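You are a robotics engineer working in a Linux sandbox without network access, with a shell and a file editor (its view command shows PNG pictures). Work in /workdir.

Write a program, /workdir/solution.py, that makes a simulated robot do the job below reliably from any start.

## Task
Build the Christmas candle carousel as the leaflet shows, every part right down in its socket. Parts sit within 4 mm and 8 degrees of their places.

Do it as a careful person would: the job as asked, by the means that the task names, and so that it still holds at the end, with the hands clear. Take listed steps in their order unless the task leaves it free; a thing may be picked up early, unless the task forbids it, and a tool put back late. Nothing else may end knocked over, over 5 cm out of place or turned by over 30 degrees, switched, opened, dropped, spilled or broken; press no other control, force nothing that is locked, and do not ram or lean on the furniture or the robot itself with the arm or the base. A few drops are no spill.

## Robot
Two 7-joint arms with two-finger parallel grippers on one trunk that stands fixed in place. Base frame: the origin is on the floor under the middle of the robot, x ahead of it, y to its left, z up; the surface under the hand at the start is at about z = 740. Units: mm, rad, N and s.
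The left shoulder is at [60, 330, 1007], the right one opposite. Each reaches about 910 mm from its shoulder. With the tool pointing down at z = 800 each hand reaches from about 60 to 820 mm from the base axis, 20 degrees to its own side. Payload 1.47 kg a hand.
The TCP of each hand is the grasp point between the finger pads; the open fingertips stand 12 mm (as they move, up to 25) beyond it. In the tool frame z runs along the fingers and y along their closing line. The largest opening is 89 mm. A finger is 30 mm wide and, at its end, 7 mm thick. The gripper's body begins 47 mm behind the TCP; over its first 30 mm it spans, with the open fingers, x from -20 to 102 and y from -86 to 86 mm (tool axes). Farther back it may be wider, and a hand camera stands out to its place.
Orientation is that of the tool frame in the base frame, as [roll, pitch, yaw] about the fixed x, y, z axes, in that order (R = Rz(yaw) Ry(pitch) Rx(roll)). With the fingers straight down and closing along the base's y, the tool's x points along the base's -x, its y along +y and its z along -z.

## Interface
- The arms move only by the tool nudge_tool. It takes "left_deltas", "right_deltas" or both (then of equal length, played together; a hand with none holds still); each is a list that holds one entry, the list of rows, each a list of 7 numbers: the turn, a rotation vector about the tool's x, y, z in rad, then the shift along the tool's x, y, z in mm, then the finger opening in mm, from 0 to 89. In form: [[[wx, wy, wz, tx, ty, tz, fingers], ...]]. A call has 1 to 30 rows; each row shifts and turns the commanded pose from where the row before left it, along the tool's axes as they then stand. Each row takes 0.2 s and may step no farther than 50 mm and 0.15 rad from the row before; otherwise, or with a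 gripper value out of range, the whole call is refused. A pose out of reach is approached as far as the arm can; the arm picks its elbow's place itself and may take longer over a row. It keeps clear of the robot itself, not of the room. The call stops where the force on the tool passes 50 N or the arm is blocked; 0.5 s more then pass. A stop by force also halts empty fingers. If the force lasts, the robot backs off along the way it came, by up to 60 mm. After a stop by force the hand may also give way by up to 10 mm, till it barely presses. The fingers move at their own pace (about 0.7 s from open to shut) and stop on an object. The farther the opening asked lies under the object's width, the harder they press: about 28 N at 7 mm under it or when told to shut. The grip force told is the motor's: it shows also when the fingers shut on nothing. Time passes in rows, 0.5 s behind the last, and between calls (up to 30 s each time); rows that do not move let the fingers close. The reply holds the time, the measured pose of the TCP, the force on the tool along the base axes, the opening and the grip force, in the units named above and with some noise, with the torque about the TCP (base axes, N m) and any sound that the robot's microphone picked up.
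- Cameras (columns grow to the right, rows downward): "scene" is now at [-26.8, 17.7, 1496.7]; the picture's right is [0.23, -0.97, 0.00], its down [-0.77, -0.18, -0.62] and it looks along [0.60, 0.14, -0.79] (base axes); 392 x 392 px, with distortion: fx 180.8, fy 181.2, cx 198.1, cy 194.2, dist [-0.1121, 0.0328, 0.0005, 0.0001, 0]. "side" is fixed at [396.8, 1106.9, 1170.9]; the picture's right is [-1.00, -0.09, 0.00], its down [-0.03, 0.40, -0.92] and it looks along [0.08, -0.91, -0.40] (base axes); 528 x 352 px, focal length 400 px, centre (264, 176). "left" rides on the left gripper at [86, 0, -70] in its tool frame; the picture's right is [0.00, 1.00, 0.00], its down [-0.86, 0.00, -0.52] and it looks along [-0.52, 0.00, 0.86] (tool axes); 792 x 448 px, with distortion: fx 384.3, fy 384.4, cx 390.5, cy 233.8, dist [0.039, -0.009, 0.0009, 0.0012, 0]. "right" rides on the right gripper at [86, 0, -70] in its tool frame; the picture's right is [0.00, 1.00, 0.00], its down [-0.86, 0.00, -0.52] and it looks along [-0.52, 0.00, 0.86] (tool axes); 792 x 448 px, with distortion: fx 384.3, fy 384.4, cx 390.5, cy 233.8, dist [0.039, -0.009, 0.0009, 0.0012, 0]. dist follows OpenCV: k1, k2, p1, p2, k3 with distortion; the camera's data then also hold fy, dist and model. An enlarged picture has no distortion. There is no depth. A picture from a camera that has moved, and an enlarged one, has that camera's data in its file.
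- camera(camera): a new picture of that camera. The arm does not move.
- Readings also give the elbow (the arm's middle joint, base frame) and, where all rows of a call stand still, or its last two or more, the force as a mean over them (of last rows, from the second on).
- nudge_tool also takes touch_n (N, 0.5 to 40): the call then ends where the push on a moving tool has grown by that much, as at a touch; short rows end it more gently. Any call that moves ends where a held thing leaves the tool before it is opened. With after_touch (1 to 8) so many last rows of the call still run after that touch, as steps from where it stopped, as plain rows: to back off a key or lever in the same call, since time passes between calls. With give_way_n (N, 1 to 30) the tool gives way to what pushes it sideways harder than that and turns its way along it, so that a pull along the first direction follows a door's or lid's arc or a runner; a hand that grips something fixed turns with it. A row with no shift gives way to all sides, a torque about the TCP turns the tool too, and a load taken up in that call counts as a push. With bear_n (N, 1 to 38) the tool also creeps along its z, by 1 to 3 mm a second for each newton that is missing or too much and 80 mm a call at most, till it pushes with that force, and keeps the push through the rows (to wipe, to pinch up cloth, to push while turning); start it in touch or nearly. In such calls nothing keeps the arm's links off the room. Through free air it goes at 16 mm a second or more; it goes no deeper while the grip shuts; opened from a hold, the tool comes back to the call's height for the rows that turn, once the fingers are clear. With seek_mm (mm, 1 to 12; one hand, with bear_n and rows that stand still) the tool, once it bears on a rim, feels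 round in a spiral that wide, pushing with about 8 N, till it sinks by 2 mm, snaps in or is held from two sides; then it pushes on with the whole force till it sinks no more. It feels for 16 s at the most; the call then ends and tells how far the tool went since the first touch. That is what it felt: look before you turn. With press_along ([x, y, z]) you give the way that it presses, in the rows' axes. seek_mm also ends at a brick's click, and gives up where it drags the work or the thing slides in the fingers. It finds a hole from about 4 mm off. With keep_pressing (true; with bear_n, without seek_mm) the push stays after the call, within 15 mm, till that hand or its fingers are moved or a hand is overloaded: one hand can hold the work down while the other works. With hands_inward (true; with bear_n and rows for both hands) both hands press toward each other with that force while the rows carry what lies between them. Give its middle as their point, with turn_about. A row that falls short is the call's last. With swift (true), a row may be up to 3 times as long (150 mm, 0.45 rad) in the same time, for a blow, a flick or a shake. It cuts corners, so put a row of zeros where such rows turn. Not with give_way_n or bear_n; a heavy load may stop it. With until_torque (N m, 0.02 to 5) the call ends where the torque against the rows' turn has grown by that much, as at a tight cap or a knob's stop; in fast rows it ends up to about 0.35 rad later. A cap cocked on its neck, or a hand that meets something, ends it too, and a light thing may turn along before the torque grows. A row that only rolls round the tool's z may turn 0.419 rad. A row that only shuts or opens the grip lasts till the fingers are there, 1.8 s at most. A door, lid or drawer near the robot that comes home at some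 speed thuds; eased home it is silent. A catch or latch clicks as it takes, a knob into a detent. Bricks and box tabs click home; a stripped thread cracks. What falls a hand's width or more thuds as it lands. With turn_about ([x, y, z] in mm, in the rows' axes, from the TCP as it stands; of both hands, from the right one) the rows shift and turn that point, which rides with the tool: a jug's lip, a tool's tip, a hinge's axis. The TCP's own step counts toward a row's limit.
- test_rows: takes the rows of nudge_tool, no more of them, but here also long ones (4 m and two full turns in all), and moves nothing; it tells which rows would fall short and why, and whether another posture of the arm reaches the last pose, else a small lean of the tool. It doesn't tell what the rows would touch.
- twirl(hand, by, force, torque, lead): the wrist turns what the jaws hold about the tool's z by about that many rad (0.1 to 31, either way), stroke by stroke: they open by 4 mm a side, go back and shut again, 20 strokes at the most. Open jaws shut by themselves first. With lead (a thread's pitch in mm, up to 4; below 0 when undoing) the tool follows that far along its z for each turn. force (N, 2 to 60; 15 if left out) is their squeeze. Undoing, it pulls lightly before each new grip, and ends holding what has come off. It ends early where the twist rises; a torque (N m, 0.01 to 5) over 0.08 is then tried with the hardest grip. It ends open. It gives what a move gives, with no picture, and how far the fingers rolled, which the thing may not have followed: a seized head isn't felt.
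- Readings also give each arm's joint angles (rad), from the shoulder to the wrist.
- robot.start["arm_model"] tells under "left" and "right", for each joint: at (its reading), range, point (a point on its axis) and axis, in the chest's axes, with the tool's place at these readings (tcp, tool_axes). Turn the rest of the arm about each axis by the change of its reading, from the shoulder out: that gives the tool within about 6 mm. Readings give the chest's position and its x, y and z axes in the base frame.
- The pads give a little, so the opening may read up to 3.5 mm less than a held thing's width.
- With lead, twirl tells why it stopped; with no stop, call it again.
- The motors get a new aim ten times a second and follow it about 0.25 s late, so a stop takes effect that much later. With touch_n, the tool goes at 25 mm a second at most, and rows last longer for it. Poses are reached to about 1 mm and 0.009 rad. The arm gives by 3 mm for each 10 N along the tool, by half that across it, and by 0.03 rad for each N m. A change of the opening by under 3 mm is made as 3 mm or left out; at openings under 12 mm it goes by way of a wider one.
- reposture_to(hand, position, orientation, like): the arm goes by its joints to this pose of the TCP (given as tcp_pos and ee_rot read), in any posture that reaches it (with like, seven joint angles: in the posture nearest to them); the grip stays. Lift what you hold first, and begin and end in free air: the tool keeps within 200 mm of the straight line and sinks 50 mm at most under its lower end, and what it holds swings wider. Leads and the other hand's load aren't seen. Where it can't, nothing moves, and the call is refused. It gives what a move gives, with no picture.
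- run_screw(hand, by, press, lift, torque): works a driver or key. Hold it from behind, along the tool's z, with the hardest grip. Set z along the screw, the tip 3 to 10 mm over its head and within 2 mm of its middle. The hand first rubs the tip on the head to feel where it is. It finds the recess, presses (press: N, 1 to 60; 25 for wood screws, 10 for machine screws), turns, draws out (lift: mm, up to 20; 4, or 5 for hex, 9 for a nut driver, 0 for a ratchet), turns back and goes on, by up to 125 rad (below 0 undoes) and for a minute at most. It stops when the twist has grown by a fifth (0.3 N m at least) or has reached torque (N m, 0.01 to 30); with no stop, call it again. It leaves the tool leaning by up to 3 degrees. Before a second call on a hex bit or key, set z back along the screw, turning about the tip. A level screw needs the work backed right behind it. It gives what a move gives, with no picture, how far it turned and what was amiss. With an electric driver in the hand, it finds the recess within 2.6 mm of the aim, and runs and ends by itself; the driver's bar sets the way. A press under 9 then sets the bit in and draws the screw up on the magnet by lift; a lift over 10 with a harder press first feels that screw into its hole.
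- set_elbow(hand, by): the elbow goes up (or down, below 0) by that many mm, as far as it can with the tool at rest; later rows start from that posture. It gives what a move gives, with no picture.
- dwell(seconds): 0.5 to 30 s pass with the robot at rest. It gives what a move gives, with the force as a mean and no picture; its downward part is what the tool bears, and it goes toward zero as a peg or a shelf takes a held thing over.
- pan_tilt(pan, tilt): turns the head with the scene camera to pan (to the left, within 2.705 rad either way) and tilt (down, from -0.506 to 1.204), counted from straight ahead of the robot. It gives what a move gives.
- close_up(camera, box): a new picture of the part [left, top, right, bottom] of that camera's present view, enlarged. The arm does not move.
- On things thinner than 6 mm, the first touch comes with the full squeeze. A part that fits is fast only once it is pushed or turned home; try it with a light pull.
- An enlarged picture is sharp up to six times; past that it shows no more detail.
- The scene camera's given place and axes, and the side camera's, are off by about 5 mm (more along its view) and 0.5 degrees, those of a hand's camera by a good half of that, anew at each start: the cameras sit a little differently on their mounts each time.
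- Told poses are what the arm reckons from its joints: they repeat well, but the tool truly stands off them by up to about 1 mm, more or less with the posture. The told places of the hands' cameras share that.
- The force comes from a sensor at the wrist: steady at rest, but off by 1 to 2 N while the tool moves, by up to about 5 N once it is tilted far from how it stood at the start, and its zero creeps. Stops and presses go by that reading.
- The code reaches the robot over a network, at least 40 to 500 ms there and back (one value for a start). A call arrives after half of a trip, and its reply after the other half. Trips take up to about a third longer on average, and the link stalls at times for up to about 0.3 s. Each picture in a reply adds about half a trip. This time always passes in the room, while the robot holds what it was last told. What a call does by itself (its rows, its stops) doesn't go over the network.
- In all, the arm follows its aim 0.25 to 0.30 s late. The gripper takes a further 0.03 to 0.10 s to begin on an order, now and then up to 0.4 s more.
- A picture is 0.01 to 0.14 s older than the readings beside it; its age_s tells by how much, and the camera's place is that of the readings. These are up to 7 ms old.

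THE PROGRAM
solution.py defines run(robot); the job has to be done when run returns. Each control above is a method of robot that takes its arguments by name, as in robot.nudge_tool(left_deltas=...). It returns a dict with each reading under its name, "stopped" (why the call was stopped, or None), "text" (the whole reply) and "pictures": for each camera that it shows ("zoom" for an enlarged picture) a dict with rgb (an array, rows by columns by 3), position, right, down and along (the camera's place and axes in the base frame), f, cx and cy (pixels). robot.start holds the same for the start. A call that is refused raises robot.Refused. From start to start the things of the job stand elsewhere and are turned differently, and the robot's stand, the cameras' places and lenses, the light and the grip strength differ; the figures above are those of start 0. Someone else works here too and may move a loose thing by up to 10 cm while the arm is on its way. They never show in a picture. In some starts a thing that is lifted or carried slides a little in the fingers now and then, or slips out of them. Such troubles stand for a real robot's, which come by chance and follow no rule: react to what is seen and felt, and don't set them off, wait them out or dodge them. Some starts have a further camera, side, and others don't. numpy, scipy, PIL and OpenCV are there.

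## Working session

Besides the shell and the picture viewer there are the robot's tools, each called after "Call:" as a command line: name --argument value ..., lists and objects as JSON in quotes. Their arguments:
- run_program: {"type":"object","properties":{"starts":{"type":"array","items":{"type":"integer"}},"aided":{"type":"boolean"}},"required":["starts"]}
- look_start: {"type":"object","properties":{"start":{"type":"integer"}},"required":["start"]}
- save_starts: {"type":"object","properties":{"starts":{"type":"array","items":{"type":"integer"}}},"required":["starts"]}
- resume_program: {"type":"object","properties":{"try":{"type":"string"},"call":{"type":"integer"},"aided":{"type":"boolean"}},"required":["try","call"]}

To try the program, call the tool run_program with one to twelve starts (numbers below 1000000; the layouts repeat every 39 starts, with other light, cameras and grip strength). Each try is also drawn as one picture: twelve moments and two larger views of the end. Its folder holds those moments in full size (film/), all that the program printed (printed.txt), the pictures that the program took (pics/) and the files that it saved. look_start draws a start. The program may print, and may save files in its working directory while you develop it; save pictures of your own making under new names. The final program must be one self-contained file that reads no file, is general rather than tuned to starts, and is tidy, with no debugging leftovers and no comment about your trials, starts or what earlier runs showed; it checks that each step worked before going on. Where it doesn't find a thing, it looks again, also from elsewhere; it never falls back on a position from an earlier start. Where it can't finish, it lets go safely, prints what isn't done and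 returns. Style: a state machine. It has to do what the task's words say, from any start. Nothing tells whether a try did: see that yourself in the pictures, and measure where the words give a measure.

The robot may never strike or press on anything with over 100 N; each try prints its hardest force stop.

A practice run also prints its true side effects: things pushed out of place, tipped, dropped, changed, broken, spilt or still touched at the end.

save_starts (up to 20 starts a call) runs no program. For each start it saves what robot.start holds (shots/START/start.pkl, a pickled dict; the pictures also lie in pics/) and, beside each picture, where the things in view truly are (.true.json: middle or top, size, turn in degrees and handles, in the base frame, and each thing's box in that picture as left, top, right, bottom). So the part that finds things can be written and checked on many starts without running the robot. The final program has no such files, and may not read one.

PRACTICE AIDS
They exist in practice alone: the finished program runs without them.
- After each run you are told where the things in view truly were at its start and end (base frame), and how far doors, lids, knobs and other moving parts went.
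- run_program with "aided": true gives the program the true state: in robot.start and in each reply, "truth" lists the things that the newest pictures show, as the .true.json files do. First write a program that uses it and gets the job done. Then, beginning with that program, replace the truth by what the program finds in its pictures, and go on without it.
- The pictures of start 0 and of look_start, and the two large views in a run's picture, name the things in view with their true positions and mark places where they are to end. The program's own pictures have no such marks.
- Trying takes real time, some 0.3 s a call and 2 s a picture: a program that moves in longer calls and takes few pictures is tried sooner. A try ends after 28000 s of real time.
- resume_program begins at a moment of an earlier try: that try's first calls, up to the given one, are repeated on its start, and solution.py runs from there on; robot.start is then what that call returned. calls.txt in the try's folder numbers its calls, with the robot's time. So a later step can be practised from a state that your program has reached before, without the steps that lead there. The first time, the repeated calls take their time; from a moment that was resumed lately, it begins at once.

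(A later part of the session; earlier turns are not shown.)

Call:
run_program --starts '[2012,2013,2014,2015,2016,2017,2018,2019,2020,2021,2022,2023]'

```text
start 2012: the program ran to its end; ended at 1344 s after 711 calls; force stops 0; side effects: none; picture: runs/049_start2012/film.png
truly, at the start (base frame, mm): carousel base middle [501.0, 204.0, 761.0], turned -86.0 degrees; carousel post middle [592.0, 520.0, 814.0], turned -92.0 degrees; small red candle middle [544.0, 522.0, 783.0], turned -92.0 degrees; carousel post middle [590.0, 474.0, 814.0], turned -92.0 degrees; small red candle middle [542.0, 476.0, 783.0], turned -92.0 degrees; carousel post middle [589.0, 428.0, 814.0], turned -92.0 degrees; small red candle middle [541.0, 430.0, 783.0], turned -92.0 degrees; carousel post middle [587.0, 382.0, 814.0], turned -92.0 degrees; small red candle middle [539.0, 384.0, 783.0], turned -92.0 degrees; carousel turntable middle [405.0, 469.0, 832.0], turned 77.0 degrees; little fir tree middle [400.0, -5.0, 769.0], turned -92.0 degrees; little fir tree middle [422.0, -63.0, 769.0], turned 36.0 degrees; little fir tree middle [360.0, 228.0, 769.0], turned -64.0 degrees; carousel cross middle [441.0, 658.0, 746.0], turned 117.0 degrees; carousel hub middle [367.0, -206.0, 750.0], turned 154.0 degrees; carousel vane middle [522.0, -3.0, 762.0], turned 91.0 degrees
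truly, at the end (base frame, mm): carousel base middle [496.0, 202.0, 761.0], turned -84.0 degrees; carousel post middle [452.0, 149.0, 829.0], turned 129.0 degrees; small red candle middle [580.0, 211.0, 798.0], turned -162.0 degrees; carousel post middle [442.0, 245.0, 829.0], turned -119.0 degrees; small red candle middle [505.0, 118.0, 798.0], turned 114.0 degrees; carousel post middle [539.0, 256.0, 829.0], turned -173.0 degrees; small red candle middle [487.0, 287.0, 798.0], turned -75.0 degrees; carousel post middle [549.0, 159.0, 829.0], turned -174.0 degrees; small red candle middle [411.0, 193.0, 798.0], turned 93.0 degrees; carousel turntable middle [495.0, 202.0, 852.0], turned 52.0 degrees; little fir tree middle [491.0, 171.0, 819.0], turned -152.0 degrees; little fir tree middle [525.0, 214.0, 820.0], turned 106.0 degrees; little fir tree middle [471.0, 222.0, 819.0], turned -45.0 degrees; carousel cross middle [496.0, 202.0, 890.0], turned 6.0 degrees; carousel hub middle [494.0, 202.0, 941.0], turned -159.0 degrees; carousel vane middle [504.0, 271.0, 951.0], turned 81.0 degrees
The carousel is built.

start 2013: the program ran to its end; ended at 1334 s after 753 calls; force stops 0; side effects: none; picture: runs/049_start2013/film.png
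truly, at the start (base frame, mm): carousel base middle [393.0, 64.0, 761.0], turned 171.0 degrees; carousel post middle [604.0, 358.0, 814.0], turned -68.0 degrees; small red candle middle [559.0, 340.0, 783.0], turned -68.0 degrees; carousel post middle [621.0, 315.0, 814.0], turned -68.0 degrees; small red candle middle [576.0, 297.0, 783.0], turned -68.0 degrees; carousel post middle [638.0, 272.0, 814.0], turned -68.0 degrees; small red candle middle [593.0, 255.0, 783.0], turned -68.0 degrees; carousel post middle [655.0, 230.0, 814.0], turned -68.0 degrees; small red candle middle [610.0, 212.0, 783.0], turned -68.0 degrees; carousel turntable middle [576.0, 456.0, 832.0], turned 90.0 degrees; little fir tree middle [399.0, -91.0, 769.0], turned -177.0 degrees; little fir tree middle [321.0, -120.0, 769.0], turned -130.0 degrees; little fir tree middle [399.0, -413.0, 769.0], turned -49.0 degrees; carousel cross middle [407.0, 412.0, 746.0], turned 10.0 degrees; carousel hub middle [381.0, -226.0, 750.0], turned -102.0 degrees; carousel vane middle [463.0, -161.0, 762.0], turned 90.0 degrees
truly, at the end (base frame, mm): carousel base middle [393.0, 64.0, 761.0], turned 171.0 degrees; carousel post middle [434.0, 8.0, 829.0], turned -52.0 degrees; small red candle middle [406.0, 148.0, 798.0], turned 66.0 degrees; carousel post middle [352.0, 119.0, 829.0], turned -95.0 degrees; small red candle middle [309.0, 76.0, 798.0], turned 111.0 degrees; carousel post middle [449.0, 104.0, 829.0], turned -43.0 degrees; small red candle middle [380.0, -20.0, 798.0], turned -113.0 degrees; carousel post middle [337.0, 23.0, 829.0], turned -66.0 degrees; small red candle middle [477.0, 51.0, 798.0], turned -21.0 degrees; carousel turntable middle [393.0, 64.0, 852.0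], turned 39.0 degrees; little fir tree middle [381.0, 34.0, 819.0], turned 112.0 degrees; little fir tree middle [424.0, 69.0, 820.0], turned -155.0 degrees; little fir tree middle [373.0, 88.0, 819.0], turned 85.0 degrees; carousel cross middle [393.0, 63.0, 890.0], turned -99.0 degrees; carousel hub middle [392.0, 63.0, 941.0], turned -70.0 degrees; carousel vane middle [368.0, 128.0, 952.0], turned 110.0 degrees
PICK: the vane at [611, 85, 747] is not where it was
The carousel is built.

start 2014: the program ran to its end; ended at 1386 s after 849 calls; force stops 0; side effects: none; picture: runs/049_start2014/film.png
truly, at the start (base frame, mm): carousel base middle [655.0, 128.0, 761.0], turned 169.0 degrees; carousel post middle [700.0, 482.0, 814.0], turned -65.0 degrees; small red candle middle [657.0, 462.0, 783.0], turned -65.0 degrees; carousel post middle [720.0, 440.0, 814.0], turned -65.0 degrees; small red candle middle [676.0, 420.0, 783.0], turned -65.0 degrees; carousel post middle [739.0, 398.0, 814.0], turned -65.0 degrees; small red candle middle [695.0, 378.0, 783.0], turned -65.0 degrees; carousel post middle [758.0, 357.0, 814.0], turned -65.0 degrees; small red candle middle [715.0, 336.0, 783.0], turned -65.0 degrees; carousel turntable middle [464.0, 337.0, 837.0], turned -86.0 degrees; little fir tree middle [437.0, 138.0, 769.0], turned 69.0 degrees; little fir tree middle [502.0, -72.0, 769.0], turned -70.0 degrees; little fir tree middle [398.0, -169.0, 769.0], turned 43.0 degrees; carousel cross middle [520.0, 514.0, 746.0], turned -41.0 degrees; carousel hub middle [458.0, 23.0, 750.0], turned 161.0 degrees; carousel vane middle [487.0, -179.0, 746.0], turned -104.0 degrees
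truly, at the end (base frame, mm): carousel base middle [613.0, 150.0, 761.0], turned 162.0 degrees; carousel post middle [552.0, 119.0, 829.0], turned -93.0 degrees; small red candle middle [586.0, 70.0, 798.0], turned -112.0 degrees; carousel post middle [644.0, 89.0, 829.0], turned 88.0 degrees; small red candle middle [532.0, 177.0, 798.0], turned 15.0 degrees; carousel post middle [581.0, 212.0, 829.0], turned -94.0 degrees; small red candle middle [640.0, 231.0, 798.0], turned 67.0 degrees; carousel post middle [675.0, 181.0, 829.0], turned -151.0 degrees; small red candle middle [694.0, 124.0, 798.0], turned -50.0 degrees; carousel turntable middle [614.0, 150.0, 852.0], turned -109.0 degrees; little fir tree middle [607.0, 181.0, 820.0], turned -161.0 degrees; little fir tree middle [643.0, 140.0, 819.0], turned -58.0 degrees; little fir tree middle [590.0, 130.0, 820.0], turned -89.0 degrees; carousel cross middle [613.0, 150.0, 890.0], turned -18.0 degrees; carousel hub middle [615.0, 149.0, 941.0], turned -169.0 degrees; carousel vane middle [660.0, 97.0, 950.0], turned -49.0 degrees
The carousel is built.

start 2015: the program ran to its end; ended at 1298 s after 790 calls; force stops 0; side effects: none; picture: runs/049_start2015/film.png
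truly, at the start (base frame, mm): carousel base middle [677.0, 94.0, 761.0], turned -85.0 degrees; carousel post middle [742.0, 419.0, 814.0], turned -101.0 degrees; small red candle middle [695.0, 428.0, 783.0], turned -101.0 degrees; carousel post middle [733.0, 374.0, 814.0], turned -101.0 degrees; small red candle middle [686.0, 383.0, 783.0], turned -101.0 degrees; carousel post middle [724.0, 328.0, 814.0], turned -101.0 degrees; small red candle middle [677.0, 338.0, 783.0], turned -101.0 degrees; carousel post middle [715.0, 283.0, 814.0], turned -101.0 degrees; small red candle middle [668.0, 293.0, 783.0], turned -101.0 degrees; carousel turntable middle [579.0, 317.0, 832.0], turned -91.0 degrees; little fir tree middle [483.0, 69.0, 769.0], turned 110.0 degrees; little fir tree middle [607.0, -262.0, 769.0], turned 114.0 degrees; little fir tree middle [878.0, -197.0, 769.0], turned -171.0 degrees; carousel cross middle [731.0, 574.0, 746.0], turned -83.0 degrees; carousel hub middle [514.0, -253.0, 750.0], turned 60.0 degrees; carousel vane middle [512.0, -386.0, 746.0], turned -110.0 degrees
truly, at the end (base frame, mm): carousel base middle [605.0, 136.0, 761.0], turned -79.0 degrees; carousel post middle [566.0, 79.0, 829.0], turned -171.0 degrees; small red candle middle [522.0, 120.0, 798.0], turned 22.0 degrees; carousel post middle [548.0, 175.0, 829.0], turned -108.0 degrees; small red candle middle [688.0, 152.0, 798.0], turned -155.0 degrees; carousel post middle [662.0, 97.0, 829.0], turned -167.0 degrees; small red candle middle [621.0, 53.0, 798.0], turned 122.0 degrees; carousel post middle [644.0, 194.0, 829.0], turned -64.0 degrees; small red candle middle [589.0, 220.0, 798.0], turned 1.0 degrees; carousel turntable middle [606.0,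 136.0, 852.0], turned -108.0 degrees; little fir tree middle [634.0, 126.0, 819.0], turned 63.0 degrees; little fir tree middle [582.0, 115.0, 820.0], turned -4.0 degrees; little fir tree middle [599.0, 166.0, 819.0], turned -97.0 degrees; carousel cross middle [605.0, 137.0, 890.0], turned -169.0 degrees; carousel hub middle [606.0, 137.0, 941.0], turned 102.0 degrees; carousel vane middle [541.0, 158.0, 951.0], turned 162.0 degrees
The carousel is built.

start 2016: the program ran to its end; ended at 1296 s after 696 calls; force stops 0; side effects: none; picture: runs/049_start2016/film.png
truly, at the start (base frame, mm): carousel base middle [557.0, 41.0, 761.0], turned -83.0 degrees; carousel post middle [607.0, 394.0, 814.0], turned -86.0 degrees; small red candle middle [559.0, 390.0, 783.0], turned -86.0 degrees; carousel post middle [610.0, 348.0, 814.0], turned -86.0 degrees; small red candle middle [562.0, 344.0, 783.0], turned -86.0 degrees; carousel post middle [613.0, 302.0, 814.0], turned -86.0 degrees; small red candle middle [565.0, 298.0, 783.0], turned -86.0 degrees; carousel post middle [616.0, 256.0, 814.0], turned -86.0 degrees; small red candle middle [569.0, 253.0, 783.0], turned -86.0 degrees; carousel turntable middle [362.0, 62.0, 832.0], turned -68.0 degrees; little fir tree middle [365.0, -258.0, 769.0], turned 130.0 degrees; little fir tree middle [342.0, -164.0, 769.0], turned 4.0 degrees; little fir tree middle [396.0, -400.0, 769.0], turned 134.0 degrees; carousel cross middle [458.0, 531.0, 746.0], turned -176.0 degrees; carousel hub middle [474.0, -468.0, 750.0], turned 13.0 degrees; carousel vane middle [491.0, -140.0, 746.0], turned -140.0 degrees
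truly, at the end (base frame, mm): carousel base middle [557.0, 41.0, 761.0], turned -83.0 degrees; carousel post middle [502.0, 83.0, 829.0], turned -125.0 degrees; small red candle middle [546.0, 125.0, 798.0], turned -65.0 degrees; carousel post middle [611.0, -1.0, 829.0], turned -56.0 degrees; small red candle middle [472.0, 31.0, 798.0], turned 102.0 degrees; carousel post middle [599.0, 95.0, 829.0], turned -19.0 degrees; small red candle middle [641.0, 51.0, 798.0], turned -5.0 degrees; carousel post middle [514.0, -13.0, 829.0], turned -145.0 degrees; small red candle middle [567.0, -43.0, 798.0], turned -165.0 degrees; carousel turntable middle [556.0, 40.0, 852.0], turned -82.0 degrees; little fir tree middle [545.0, 12.0, 819.0], turned -15.0 degrees; little fir tree middle [588.0, 45.0, 820.0], turned 77.0 degrees; little fir tree middle [537.0, 65.0, 819.0], turned -94.0 degrees; carousel cross middle [557.0, 41.0, 890.0], turned 97.0 degrees; carousel hub middle [555.0, 40.0, 941.0], turned 68.0 degrees; carousel vane middle [598.0, -15.0, 951.0], turned -52.0 degrees
The carousel is built.

start 2017: the program ran to its end; ended at 1209 s after 718 calls; force stops 0; side effects: none; picture: runs/049_start2017/film.png
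truly, at the start (base frame, mm): carousel base middle [592.0, 169.0, 761.0], turned -92.0 degrees; carousel post middle [722.0, 499.0, 814.0], turned -102.0 degrees; small red candle middle [675.0, 509.0, 783.0], turned -102.0 degrees; carousel post middle [713.0, 454.0, 814.0], turned -102.0 degrees; small red candle middle [666.0, 463.0, 783.0], turned -102.0 degrees; carousel post middle [704.0, 409.0, 814.0], turned -102.0 degrees; small red candle middle [657.0, 418.0, 783.0], turned -102.0 degrees; carousel post middle [694.0, 364.0, 814.0], turned -102.0 degrees; small red candle middle [647.0, 373.0, 783.0], turned -102.0 degrees; carousel turntable middle [440.0, 490.0, 832.0], turned 165.0 degrees; little fir tree middle [455.0, -70.0, 769.0], turned -158.0 degrees; little fir tree middle [437.0, 304.0, 769.0], turned 161.0 degrees; little fir tree middle [513.0, 26.0, 769.0], turned -86.0 degrees; carousel cross middle [627.0, 631.0, 746.0], turned 119.0 degrees; carousel hub middle [417.0, -164.0, 750.0], turned 107.0 degrees; carousel vane middle [630.0, -10.0, 746.0], turned -17.0 degrees
truly, at the end (base frame, mm): carousel base middle [592.0, 169.0, 761.0], turned -92.0 degrees; carousel post middle [544.0, 219.0, 829.0], turned -122.0 degrees; small red candle middle [507.0, 171.0, 798.0], turned 123.0 degrees; carousel post middle [639.0, 119.0, 829.0], turned 179.0 degrees; small red candle middle [595.0, 254.0, 798.0], turned -98.0 degrees; carousel post middle [642.0, 216.0, 829.0], turned 147.0 degrees; small red candle middle [589.0, 84.0, 798.0], turned 95.0 degrees; carousel post middle [541.0, 122.0, 829.0], turned -106.0 degrees; small red candle middle [677.0, 166.0, 798.0], turned -171.0 degrees; carousel turntable middle [591.0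, 168.0, 852.0], turned 118.0 degrees; little fir tree middle [618.0, 152.0, 820.0], turned -151.0 degrees; little fir tree middle [565.0, 154.0, 819.0], turned 32.0 degrees; little fir tree middle [592.0, 200.0, 820.0], turned 38.0 degrees; carousel cross middle [592.0, 169.0, 890.0], turned 88.0 degrees; carousel hub middle [590.0, 168.0, 941.0], turned 149.0 degrees; carousel vane middle [649.0, 132.0, 952.0], turned -31.0 degrees
The carousel is built.

start 2018: the program ran to its end; ended at 1017 s after 624 calls; force stops 0; side effects: none; picture: runs/049_start2018/film.png
truly, at the start (base frame, mm): carousel base middle [508.0, 152.0, 761.0], turned -86.0 degrees; carousel post middle [654.0, 442.0, 814.0], turned -92.0 degrees; small red candle middle [607.0, 444.0, 783.0], turned -92.0 degrees; carousel post middle [652.0, 396.0, 814.0], turned -92.0 degrees; small red candle middle [605.0, 398.0, 783.0], turned -92.0 degrees; carousel post middle [650.0, 350.0, 814.0], turned -92.0 degrees; small red candle middle [603.0, 352.0, 783.0], turned -92.0 degrees; carousel post middle [648.0, 304.0, 814.0], turned -92.0 degrees; small red candle middle [601.0, 306.0, 783.0], turned -92.0 degrees; carousel turntable middle [462.0, 352.0, 832.0], turned 45.0 degrees; little fir tree middle [345.0, -187.0, 769.0], turned 83.0 degrees; little fir tree middle [410.0, -168.0, 769.0], turned 8.0 degrees; little fir tree middle [381.0, 14.0, 769.0], turned 84.0 degrees; carousel cross middle [412.0, 577.0, 746.0], turned 155.0 degrees; carousel hub middle [372.0, -78.0, 750.0], turned -171.0 degrees; carousel vane middle [511.0, -69.0, 762.0], turned 90.0 degrees
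truly, at the end (base frame, mm): carousel base middle [508.0, 152.0, 761.0], turned -86.0 degrees; carousel post middle [457.0, 197.0, 829.0], turned -101.0 degrees; small red candle middle [514.0, 67.0, 798.0], turned 104.0 degrees; carousel post middle [560.0, 106.0, 829.0], turned 172.0 degrees; small red candle middle [503.0, 237.0, 798.0], turned -10.0 degrees; carousel post middle [463.0, 100.0, 829.0], turned -97.0 degrees; small red candle middle [593.0, 157.0, 798.0], turned -164.0 degrees; carousel post middle [554.0, 203.0, 829.0], turned -26.0 degrees; small red candle middle [424.0, 147.0, 798.0], turned 92.0 degrees; carousel turntable middle [508.0, 151.0, 852.0], turned 17.0 degrees; little fir tree middle [498.0, 181.0, 820.0], turned -76.0 degrees; little fir tree middle [486.0, 128.0, 819.0], turned -137.0 degrees; little fir tree middle [539.0, 144.0, 820.0], turned 110.0 degrees; carousel cross middle [508.0, 151.0, 890.0], turned 94.0 degrees; carousel hub middle [507.0, 150.0, 941.0], turned -162.0 degrees; carousel vane middle [456.0, 196.0, 951.0], turned 138.0 degrees
The carousel is built.

start 2019: the program ran to its end; ended at 1606 s after 834 calls; force stops 0; side effects: none; picture: runs/049_start2019/film.png
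truly, at the start (base frame, mm): carousel base middle [592.0, -3.0, 761.0], turned 126.0 degrees; carousel post middle [629.0, 329.0, 814.0], turned -76.0 degrees; small red candle middle [582.0, 317.0, 783.0], turned -76.0 degrees; carousel post middle [640.0, 284.0, 814.0], turned -76.0 degrees; small red candle middle [593.0, 273.0, 783.0], turned -76.0 degrees; carousel post middle [651.0, 240.0, 814.0], turned -76.0 degrees; small red candle middle [605.0, 228.0, 783.0], turned -76.0 degrees; carousel post middle [662.0, 195.0, 814.0], turned -76.0 degrees; small red candle middle [616.0, 183.0, 783.0], turned -76.0 degrees; carousel turntable middle [363.0, 148.0, 832.0], turned 18.0 degrees; little fir tree middle [414.0, -44.0, 769.0], turned 174.0 degrees; little fir tree middle [452.0, -210.0, 769.0], turned -128.0 degrees; little fir tree middle [516.0, -182.0, 769.0], turned -101.0 degrees; carousel cross middle [448.0, 394.0, 746.0], turned -74.0 degrees; carousel hub middle [447.0, -418.0, 750.0], turned 86.0 degrees; carousel vane middle [414.0, -313.0, 746.0], turned 69.0 degrees
truly, at the end (base frame, mm): carousel base middle [552.0, 25.0, 761.0], turned 133.0 degrees; carousel post middle [554.0, 94.0, 829.0], turned -50.0 degrees; small red candle middle [494.0, 87.0, 798.0], turned 61.0 degrees; carousel post middle [483.0, 27.0, 829.0], turned -108.0 degrees; small red candle middle [490.0, -33.0, 798.0], turned -146.0 degrees; carousel post middle [550.0, -44.0, 829.0], turned -93.0 degrees; small red candle middle [611.0, -37.0, 798.0], turned 20.0 degrees; carousel post middle [621.0, 23.0, 829.0], turned -65.0 degrees; small red candle middle [614.0, 83.0, 798.0], turned -22.0 degrees; carousel turntable middle [553.0, 25.0, 852.0],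 turned 15.0 degrees; little fir tree middle [531.0, 3.0, 820.0], turned -15.0 degrees; little fir tree middle [545.0, 55.0, 820.0], turned -52.0 degrees; little fir tree middle [583.0, 17.0, 819.0], turned -121.0 degrees; carousel cross middle [552.0, 25.0, 890.0], turned 133.0 degrees; carousel hub middle [554.0, 24.0, 941.0], turned 149.0 degrees; carousel vane middle [614.0, 57.0, 950.0], turned 29.0 degrees
CARRY: the tree has slipped from the left hand
The carousel is built.

start 2020: the program ran to its end; ended at 1155 s after 662 calls; force stops 0; side effects: none; picture: runs/049_start2020/film.png
truly, at the start (base frame, mm): carousel base middle [468.0, -47.0, 761.0], turned -17.0 degrees; carousel post middle [558.0, 300.0, 814.0], turned -94.0 degrees; small red candle middle [510.0, 304.0, 783.0], turned -94.0 degrees; carousel post middle [554.0, 254.0, 814.0], turned -94.0 degrees; small red candle middle [506.0, 258.0, 783.0], turned -94.0 degrees; carousel post middle [551.0, 209.0, 814.0], turned -94.0 degrees; small red candle middle [503.0, 212.0, 783.0], turned -94.0 degrees; carousel post middle [547.0, 163.0, 814.0], turned -94.0 degrees; small red candle middle [499.0, 166.0, 783.0], turned -94.0 degrees; carousel turntable middle [286.0, 146.0, 832.0], turned -89.0 degrees; little fir tree middle [322.0, -428.0, 769.0], turned 66.0 degrees; little fir tree middle [255.0, -9.0, 769.0], turned -39.0 degrees; little fir tree middle [281.0, -319.0, 769.0], turned 63.0 degrees; carousel cross middle [318.0, 324.0, 746.0], turned -179.0 degrees; carousel hub middle [296.0, -520.0, 750.0], turned 33.0 degrees; carousel vane middle [427.0, -319.0, 762.0], turned 95.0 degrees
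truly, at the end (base frame, mm): carousel base middle [468.0, -47.0, 761.0], turned -17.0 degrees; carousel post middle [500.0, -107.0, 829.0], turned 101.0 degrees; small red candle middle [549.0, -71.0, 798.0], turned -173.0 degrees; carousel post middle [407.0, -80.0, 829.0], turned -120.0 degrees; small red candle middle [444.0, -129.0, 798.0], turned 177.0 degrees; carousel post middle [435.0, 14.0, 829.0], turned -66.0 degrees; small red candle middle [493.0, 35.0, 798.0], turned 53.0 degrees; carousel post middle [529.0, -15.0, 829.0], turned -48.0 degrees; small red candle middle [387.0, -22.0, 798.0], turned -72.0 degrees; carousel turntable middle [468.0, -47.0, 852.0], turned -121.0 degrees; little fir tree middle [495.0, -63.0, 819.0], turned 55.0 degrees; little fir tree middle [468.0, -16.0, 820.0], turned -10.0 degrees; little fir tree middle [441.0, -62.0, 819.0], turned -120.0 degrees; carousel cross middle [468.0, -47.0, 890.0], turned 163.0 degrees; carousel hub middle [468.0, -48.0, 941.0], turned 101.0 degrees; carousel vane middle [415.0, -93.0, 951.0], turned -139.0 degrees
PICK: the fingers met something over the cross at [317, 324, 744]
The carousel is built.

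start 2021: the program ran to its end; ended at 1405 s after 770 calls; force stops 0; side effects: none; picture: runs/049_start2021/film.png
truly, at the start (base frame, mm): carousel base middle [674.0, 98.0, 761.0], turned -104.0 degrees; carousel post middle [789.0, 453.0, 814.0], turned -85.0 degrees; small red candle middle [741.0, 449.0, 783.0], turned -85.0 degrees; carousel post middle [793.0, 407.0, 814.0], turned -85.0 degrees; small red candle middle [745.0, 403.0, 783.0], turned -85.0 degrees; carousel post middle [796.0, 361.0, 814.0], turned -85.0 degrees; small red candle middle [749.0, 357.0, 783.0], turned -85.0 degrees; carousel post middle [800.0, 315.0, 814.0], turned -85.0 degrees; small red candle middle [752.0, 311.0, 783.0], turned -85.0 degrees; carousel turntable middle [476.0, 267.0, 837.0], turned -79.0 degrees; little fir tree middle [517.0, -91.0, 769.0], turned -176.0 degrees; little fir tree middle [465.0, -79.0, 769.0], turned -147.0 degrees; little fir tree middle [533.0, -199.0, 769.0], turned 29.0 degrees; carousel cross middle [567.0, 432.0, 746.0], turned 124.0 degrees; carousel hub middle [517.0, -375.0, 750.0], turned -152.0 degrees; carousel vane middle [667.0, -397.0, 746.0], turned -176.0 degrees
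truly, at the end (base frame, mm): carousel base middle [533.0, 53.0, 761.0], turned -121.0 degrees; carousel post middle [515.0, 120.0, 829.0], turned -108.0 degrees; small red candle middle [490.0, -21.0, 798.0], turned -99.0 degrees; carousel post middle [600.0, 70.0, 829.0], turned 166.0 degrees; small red candle middle [459.0, 96.0, 798.0], turned -176.0 degrees; carousel post middle [466.0, 36.0, 829.0], turned -119.0 degrees; small red candle middle [576.0, 126.0, 798.0], turned 71.0 degrees; carousel post middle [550.0, -14.0, 829.0], turned -77.0 degrees; small red candle middle [606.0, 10.0, 798.0], turned 128.0 degrees; carousel turntable middle [533.0, 52.0, 852.0], turned -105.0 degrees; little fir tree middle [525.0, 83.0, 820.0], turned 35.0 degrees; little fir tree middle [563.0, 45.0, 819.0], turned -148.0 degrees; little fir tree middle [511.0, 30.0, 820.0], turned 55.0 degrees; carousel cross middle [533.0, 53.0, 890.0], turned 59.0 degrees; carousel hub middle [534.0, 52.0, 941.0], turned -105.0 degrees; carousel vane middle [601.0, 69.0, 951.0], turned 15.0 degrees
PICK: the vane at [667, -398, 747] is not where it was
The carousel is built.

start 2022: the program ran to its end; ended at 1229 s after 658 calls; force stops 0; side effects: none; picture: runs/049_start2022/film.png
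truly, at the start (base frame, mm): carousel base middle [522.0, -7.0, 761.0], turned -21.0 degrees; carousel post middle [602.0, 336.0, 814.0], turned -57.0 degrees; small red candle middle [562.0, 310.0, 783.0], turned -57.0 degrees; carousel post middle [627.0, 298.0, 814.0], turned -57.0 degrees; small red candle middle [587.0, 272.0, 783.0], turned -57.0 degrees; carousel post middle [653.0, 260.0, 814.0], turned -57.0 degrees; small red candle middle [613.0, 233.0, 783.0], turned -57.0 degrees; carousel post middle [678.0, 221.0, 814.0], turned -57.0 degrees; small red candle middle [638.0, 195.0, 783.0], turned -57.0 degrees; carousel turntable middle [438.0, 228.0, 837.0], turned -73.0 degrees; little fir tree middle [349.0, -192.0, 769.0], turned 88.0 degrees; little fir tree middle [345.0, -311.0, 769.0], turned 52.0 degrees; little fir tree middle [353.0, -60.0, 769.0], turned 25.0 degrees; carousel cross middle [493.0, 492.0, 746.0], turned 23.0 degrees; carousel hub middle [496.0, -504.0, 750.0], turned -28.0 degrees; carousel vane middle [402.0, -473.0, 746.0], turned -98.0 degrees
truly, at the end (base frame, mm): carousel base middle [522.0, -7.0, 761.0], turned -21.0 degrees; carousel post middle [550.0, -70.0, 829.0], turned -117.0 degrees; small red candle middle [442.0, 22.0, 798.0], turned 109.0 degrees; carousel post middle [493.0, 55.0, 829.0], turned -52.0 degrees; small red candle middle [492.0, -87.0, 798.0], turned -123.0 degrees; carousel post middle [459.0, -36.0, 829.0], turned -80.0 degrees; small red candle middle [552.0, 73.0, 798.0], turned 57.0 degrees; carousel post middle [585.0, 21.0, 829.0], turned -3.0 degrees; small red candle middle [602.0, -37.0, 798.0], turned -41.0 degrees; carousel turntable middle [521.0, -8.0, 852.0], turned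 -95.0 degrees; little fir tree middle [553.0, -10.0, 820.0], turned 57.0 degrees; little fir tree middle [503.0, -33.0, 819.0], turned -108.0 degrees; little fir tree middle [508.0, 21.0, 820.0], turned 82.0 degrees; carousel cross middle [522.0, -8.0, 890.0], turned -21.0 degrees; carousel hub middle [521.0, -8.0, 941.0], turned 25.0 degrees; carousel vane middle [464.0, 31.0, 951.0], turned 145.0 degrees
The carousel is built.

start 2023: the program ran to its end; ended at 1182 s after 681 calls; force stops 0; side effects: none; picture: runs/049_start2023/film.png
truly, at the start (base frame, mm): carousel base middle [523.0, 173.0, 761.0], turned -89.0 degrees; carousel post middle [613.0, 494.0, 814.0], turned -96.0 degrees; small red candle middle [565.0, 499.0, 783.0], turned -96.0 degrees; carousel post middle [608.0, 449.0, 814.0], turned -96.0 degrees; small red candle middle [560.0, 454.0, 783.0], turned -96.0 degrees; carousel post middle [603.0, 403.0, 814.0], turned -96.0 degrees; small red candle middle [555.0, 408.0, 783.0], turned -96.0 degrees; carousel post middle [598.0, 357.0, 814.0], turned -96.0 degrees; small red candle middle [550.0, 362.0, 783.0], turned -96.0 degrees; carousel turntable middle [393.0, 364.0, 837.0], turned -101.0 degrees; little fir tree middle [357.0, 252.0, 769.0], turned -90.0 degrees; little fir tree middle [373.0, 101.0, 769.0], turned -120.0 degrees; little fir tree middle [415.0, -273.0, 769.0], turned -35.0 degrees; carousel cross middle [496.0, 611.0, 746.0], turned -177.0 degrees; carousel hub middle [368.0, -176.0, 750.0], turned -55.0 degrees; carousel vane middle [431.0, 3.0, 746.0], turned -42.0 degrees
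truly, at the end (base frame, mm): carousel base middle [523.0, 173.0, 761.0], turned -89.0 degrees; carousel post middle [572.0, 222.0, 829.0], turned -178.0 degrees; small red candle middle [608.0, 174.0, 798.0], turned -167.0 degrees; carousel post middle [474.0, 222.0, 829.0], turned -106.0 degrees; small red candle middle [524.0, 88.0, 798.0], turned 111.0 degrees; carousel post middle [475.0, 124.0, 829.0], turned 121.0 degrees; small red candle middle [523.0, 259.0, 798.0], turned -77.0 degrees; carousel post middle [572.0, 125.0, 829.0], turned -180.0 degrees; small red candle middle [438.0, 173.0, 798.0], turned 81.0 degrees; carousel turntable middle [523.0, 173.0, 852.0], turned -121.0 degrees; little fir tree middle [550.0, 158.0, 819.0], turned -114.0 degrees; little fir tree middle [523.0, 205.0, 819.0], turned 14.0 degrees; little fir tree middle [495.0, 158.0, 820.0], turned 128.0 degrees; carousel cross middle [523.0, 173.0, 890.0], turned 91.0 degrees; carousel hub middle [523.0, 174.0, 941.0], turned -12.0 degrees; carousel vane middle [544.0, 108.0, 951.0], turned -72.0 degrees
PICK: the vane at [596, -272, 746] is not where it was
The carousel is built.
```

```bash
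cd /workdir && python fin2.py 049
```

```text
(no output)
```

View /workdir/tmp/m.png

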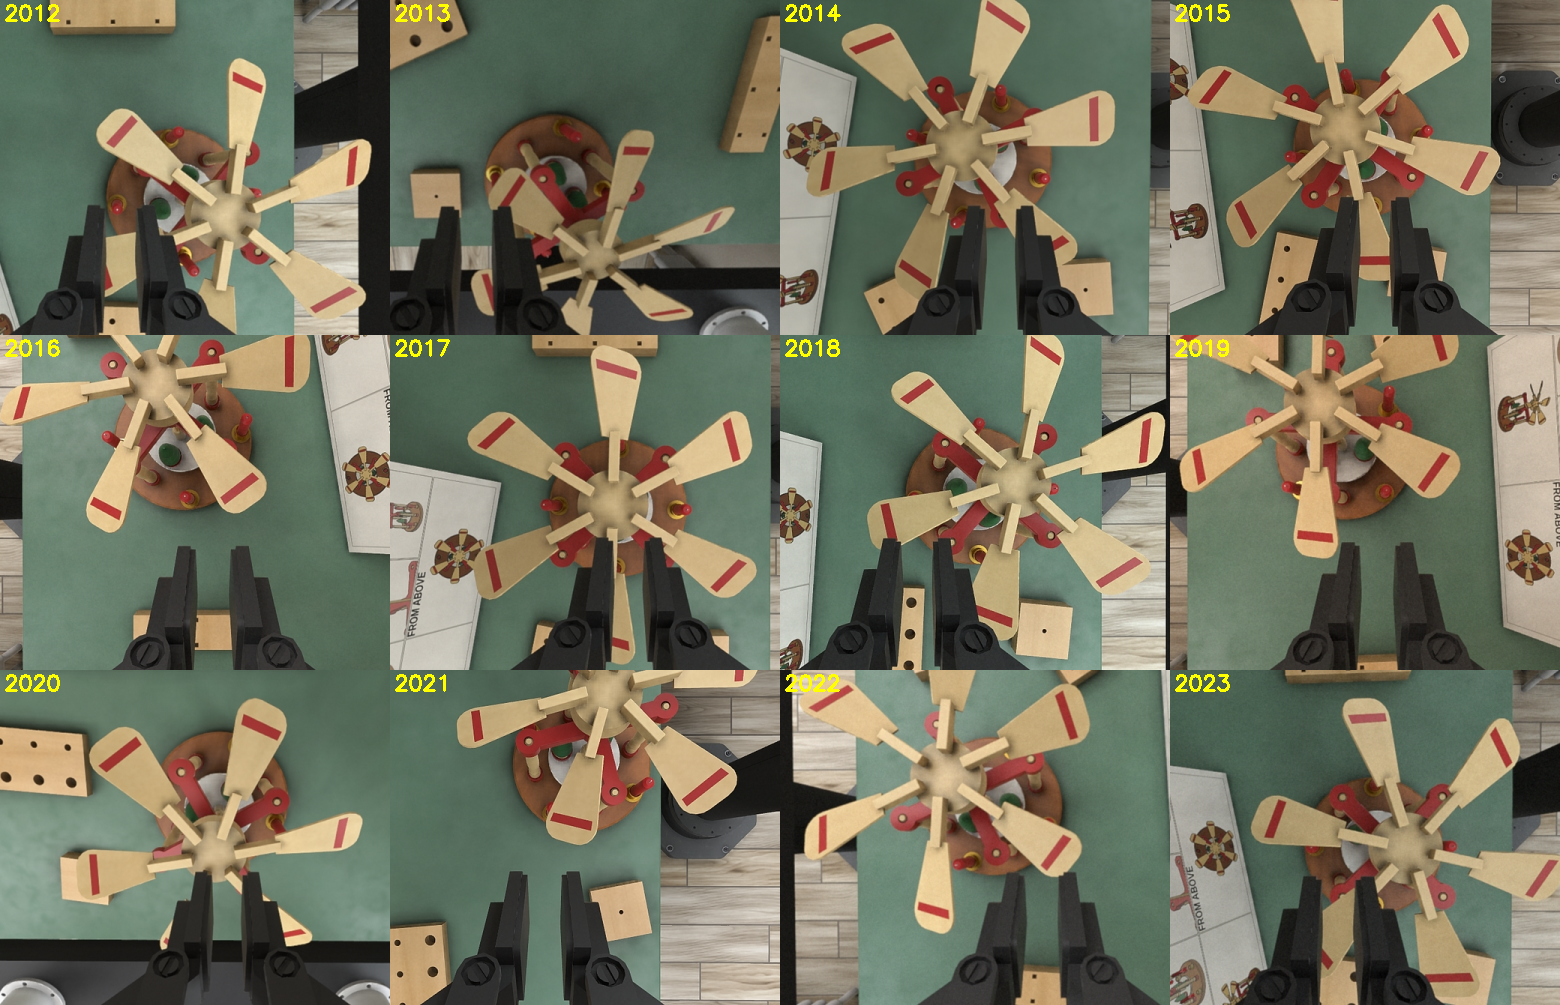

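```bash
cd /workdir && python - <<'E'
import cv2,glob,re,numpy as np
rows=[]
for s,ks in ((2021,(3,4,8,9)),(2020,(3,4,8,9))):
    fs=sorted(glob.glob(f'runs/049_start{s}/pics/*zoom*.png'),key=lambda f:int(re.findall(r'\d+',f.split('/')[-1])[0]))[-10:]
    rows.append(np.hstack([cv2.resize(cv2.imread(fs[k]),None,fx=0.5,fy=0.5,interpolation=cv2.INTER_AREA) for k in ks]))
cv2.imwrite('tmp/m.png',np.vstack(rows))
E
cmp solution.py runs/049_start2023/solution.py && echo "solution.py is the file that was tried"
```

```text
solution.py is the file that was tried
```

View /workdir/tmp/m.png

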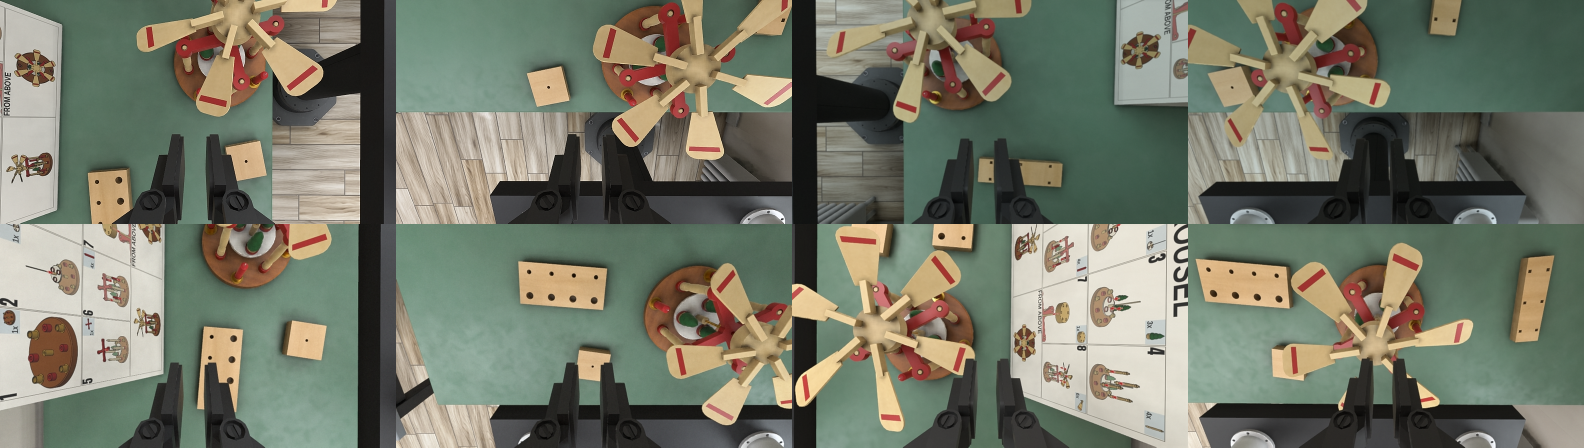

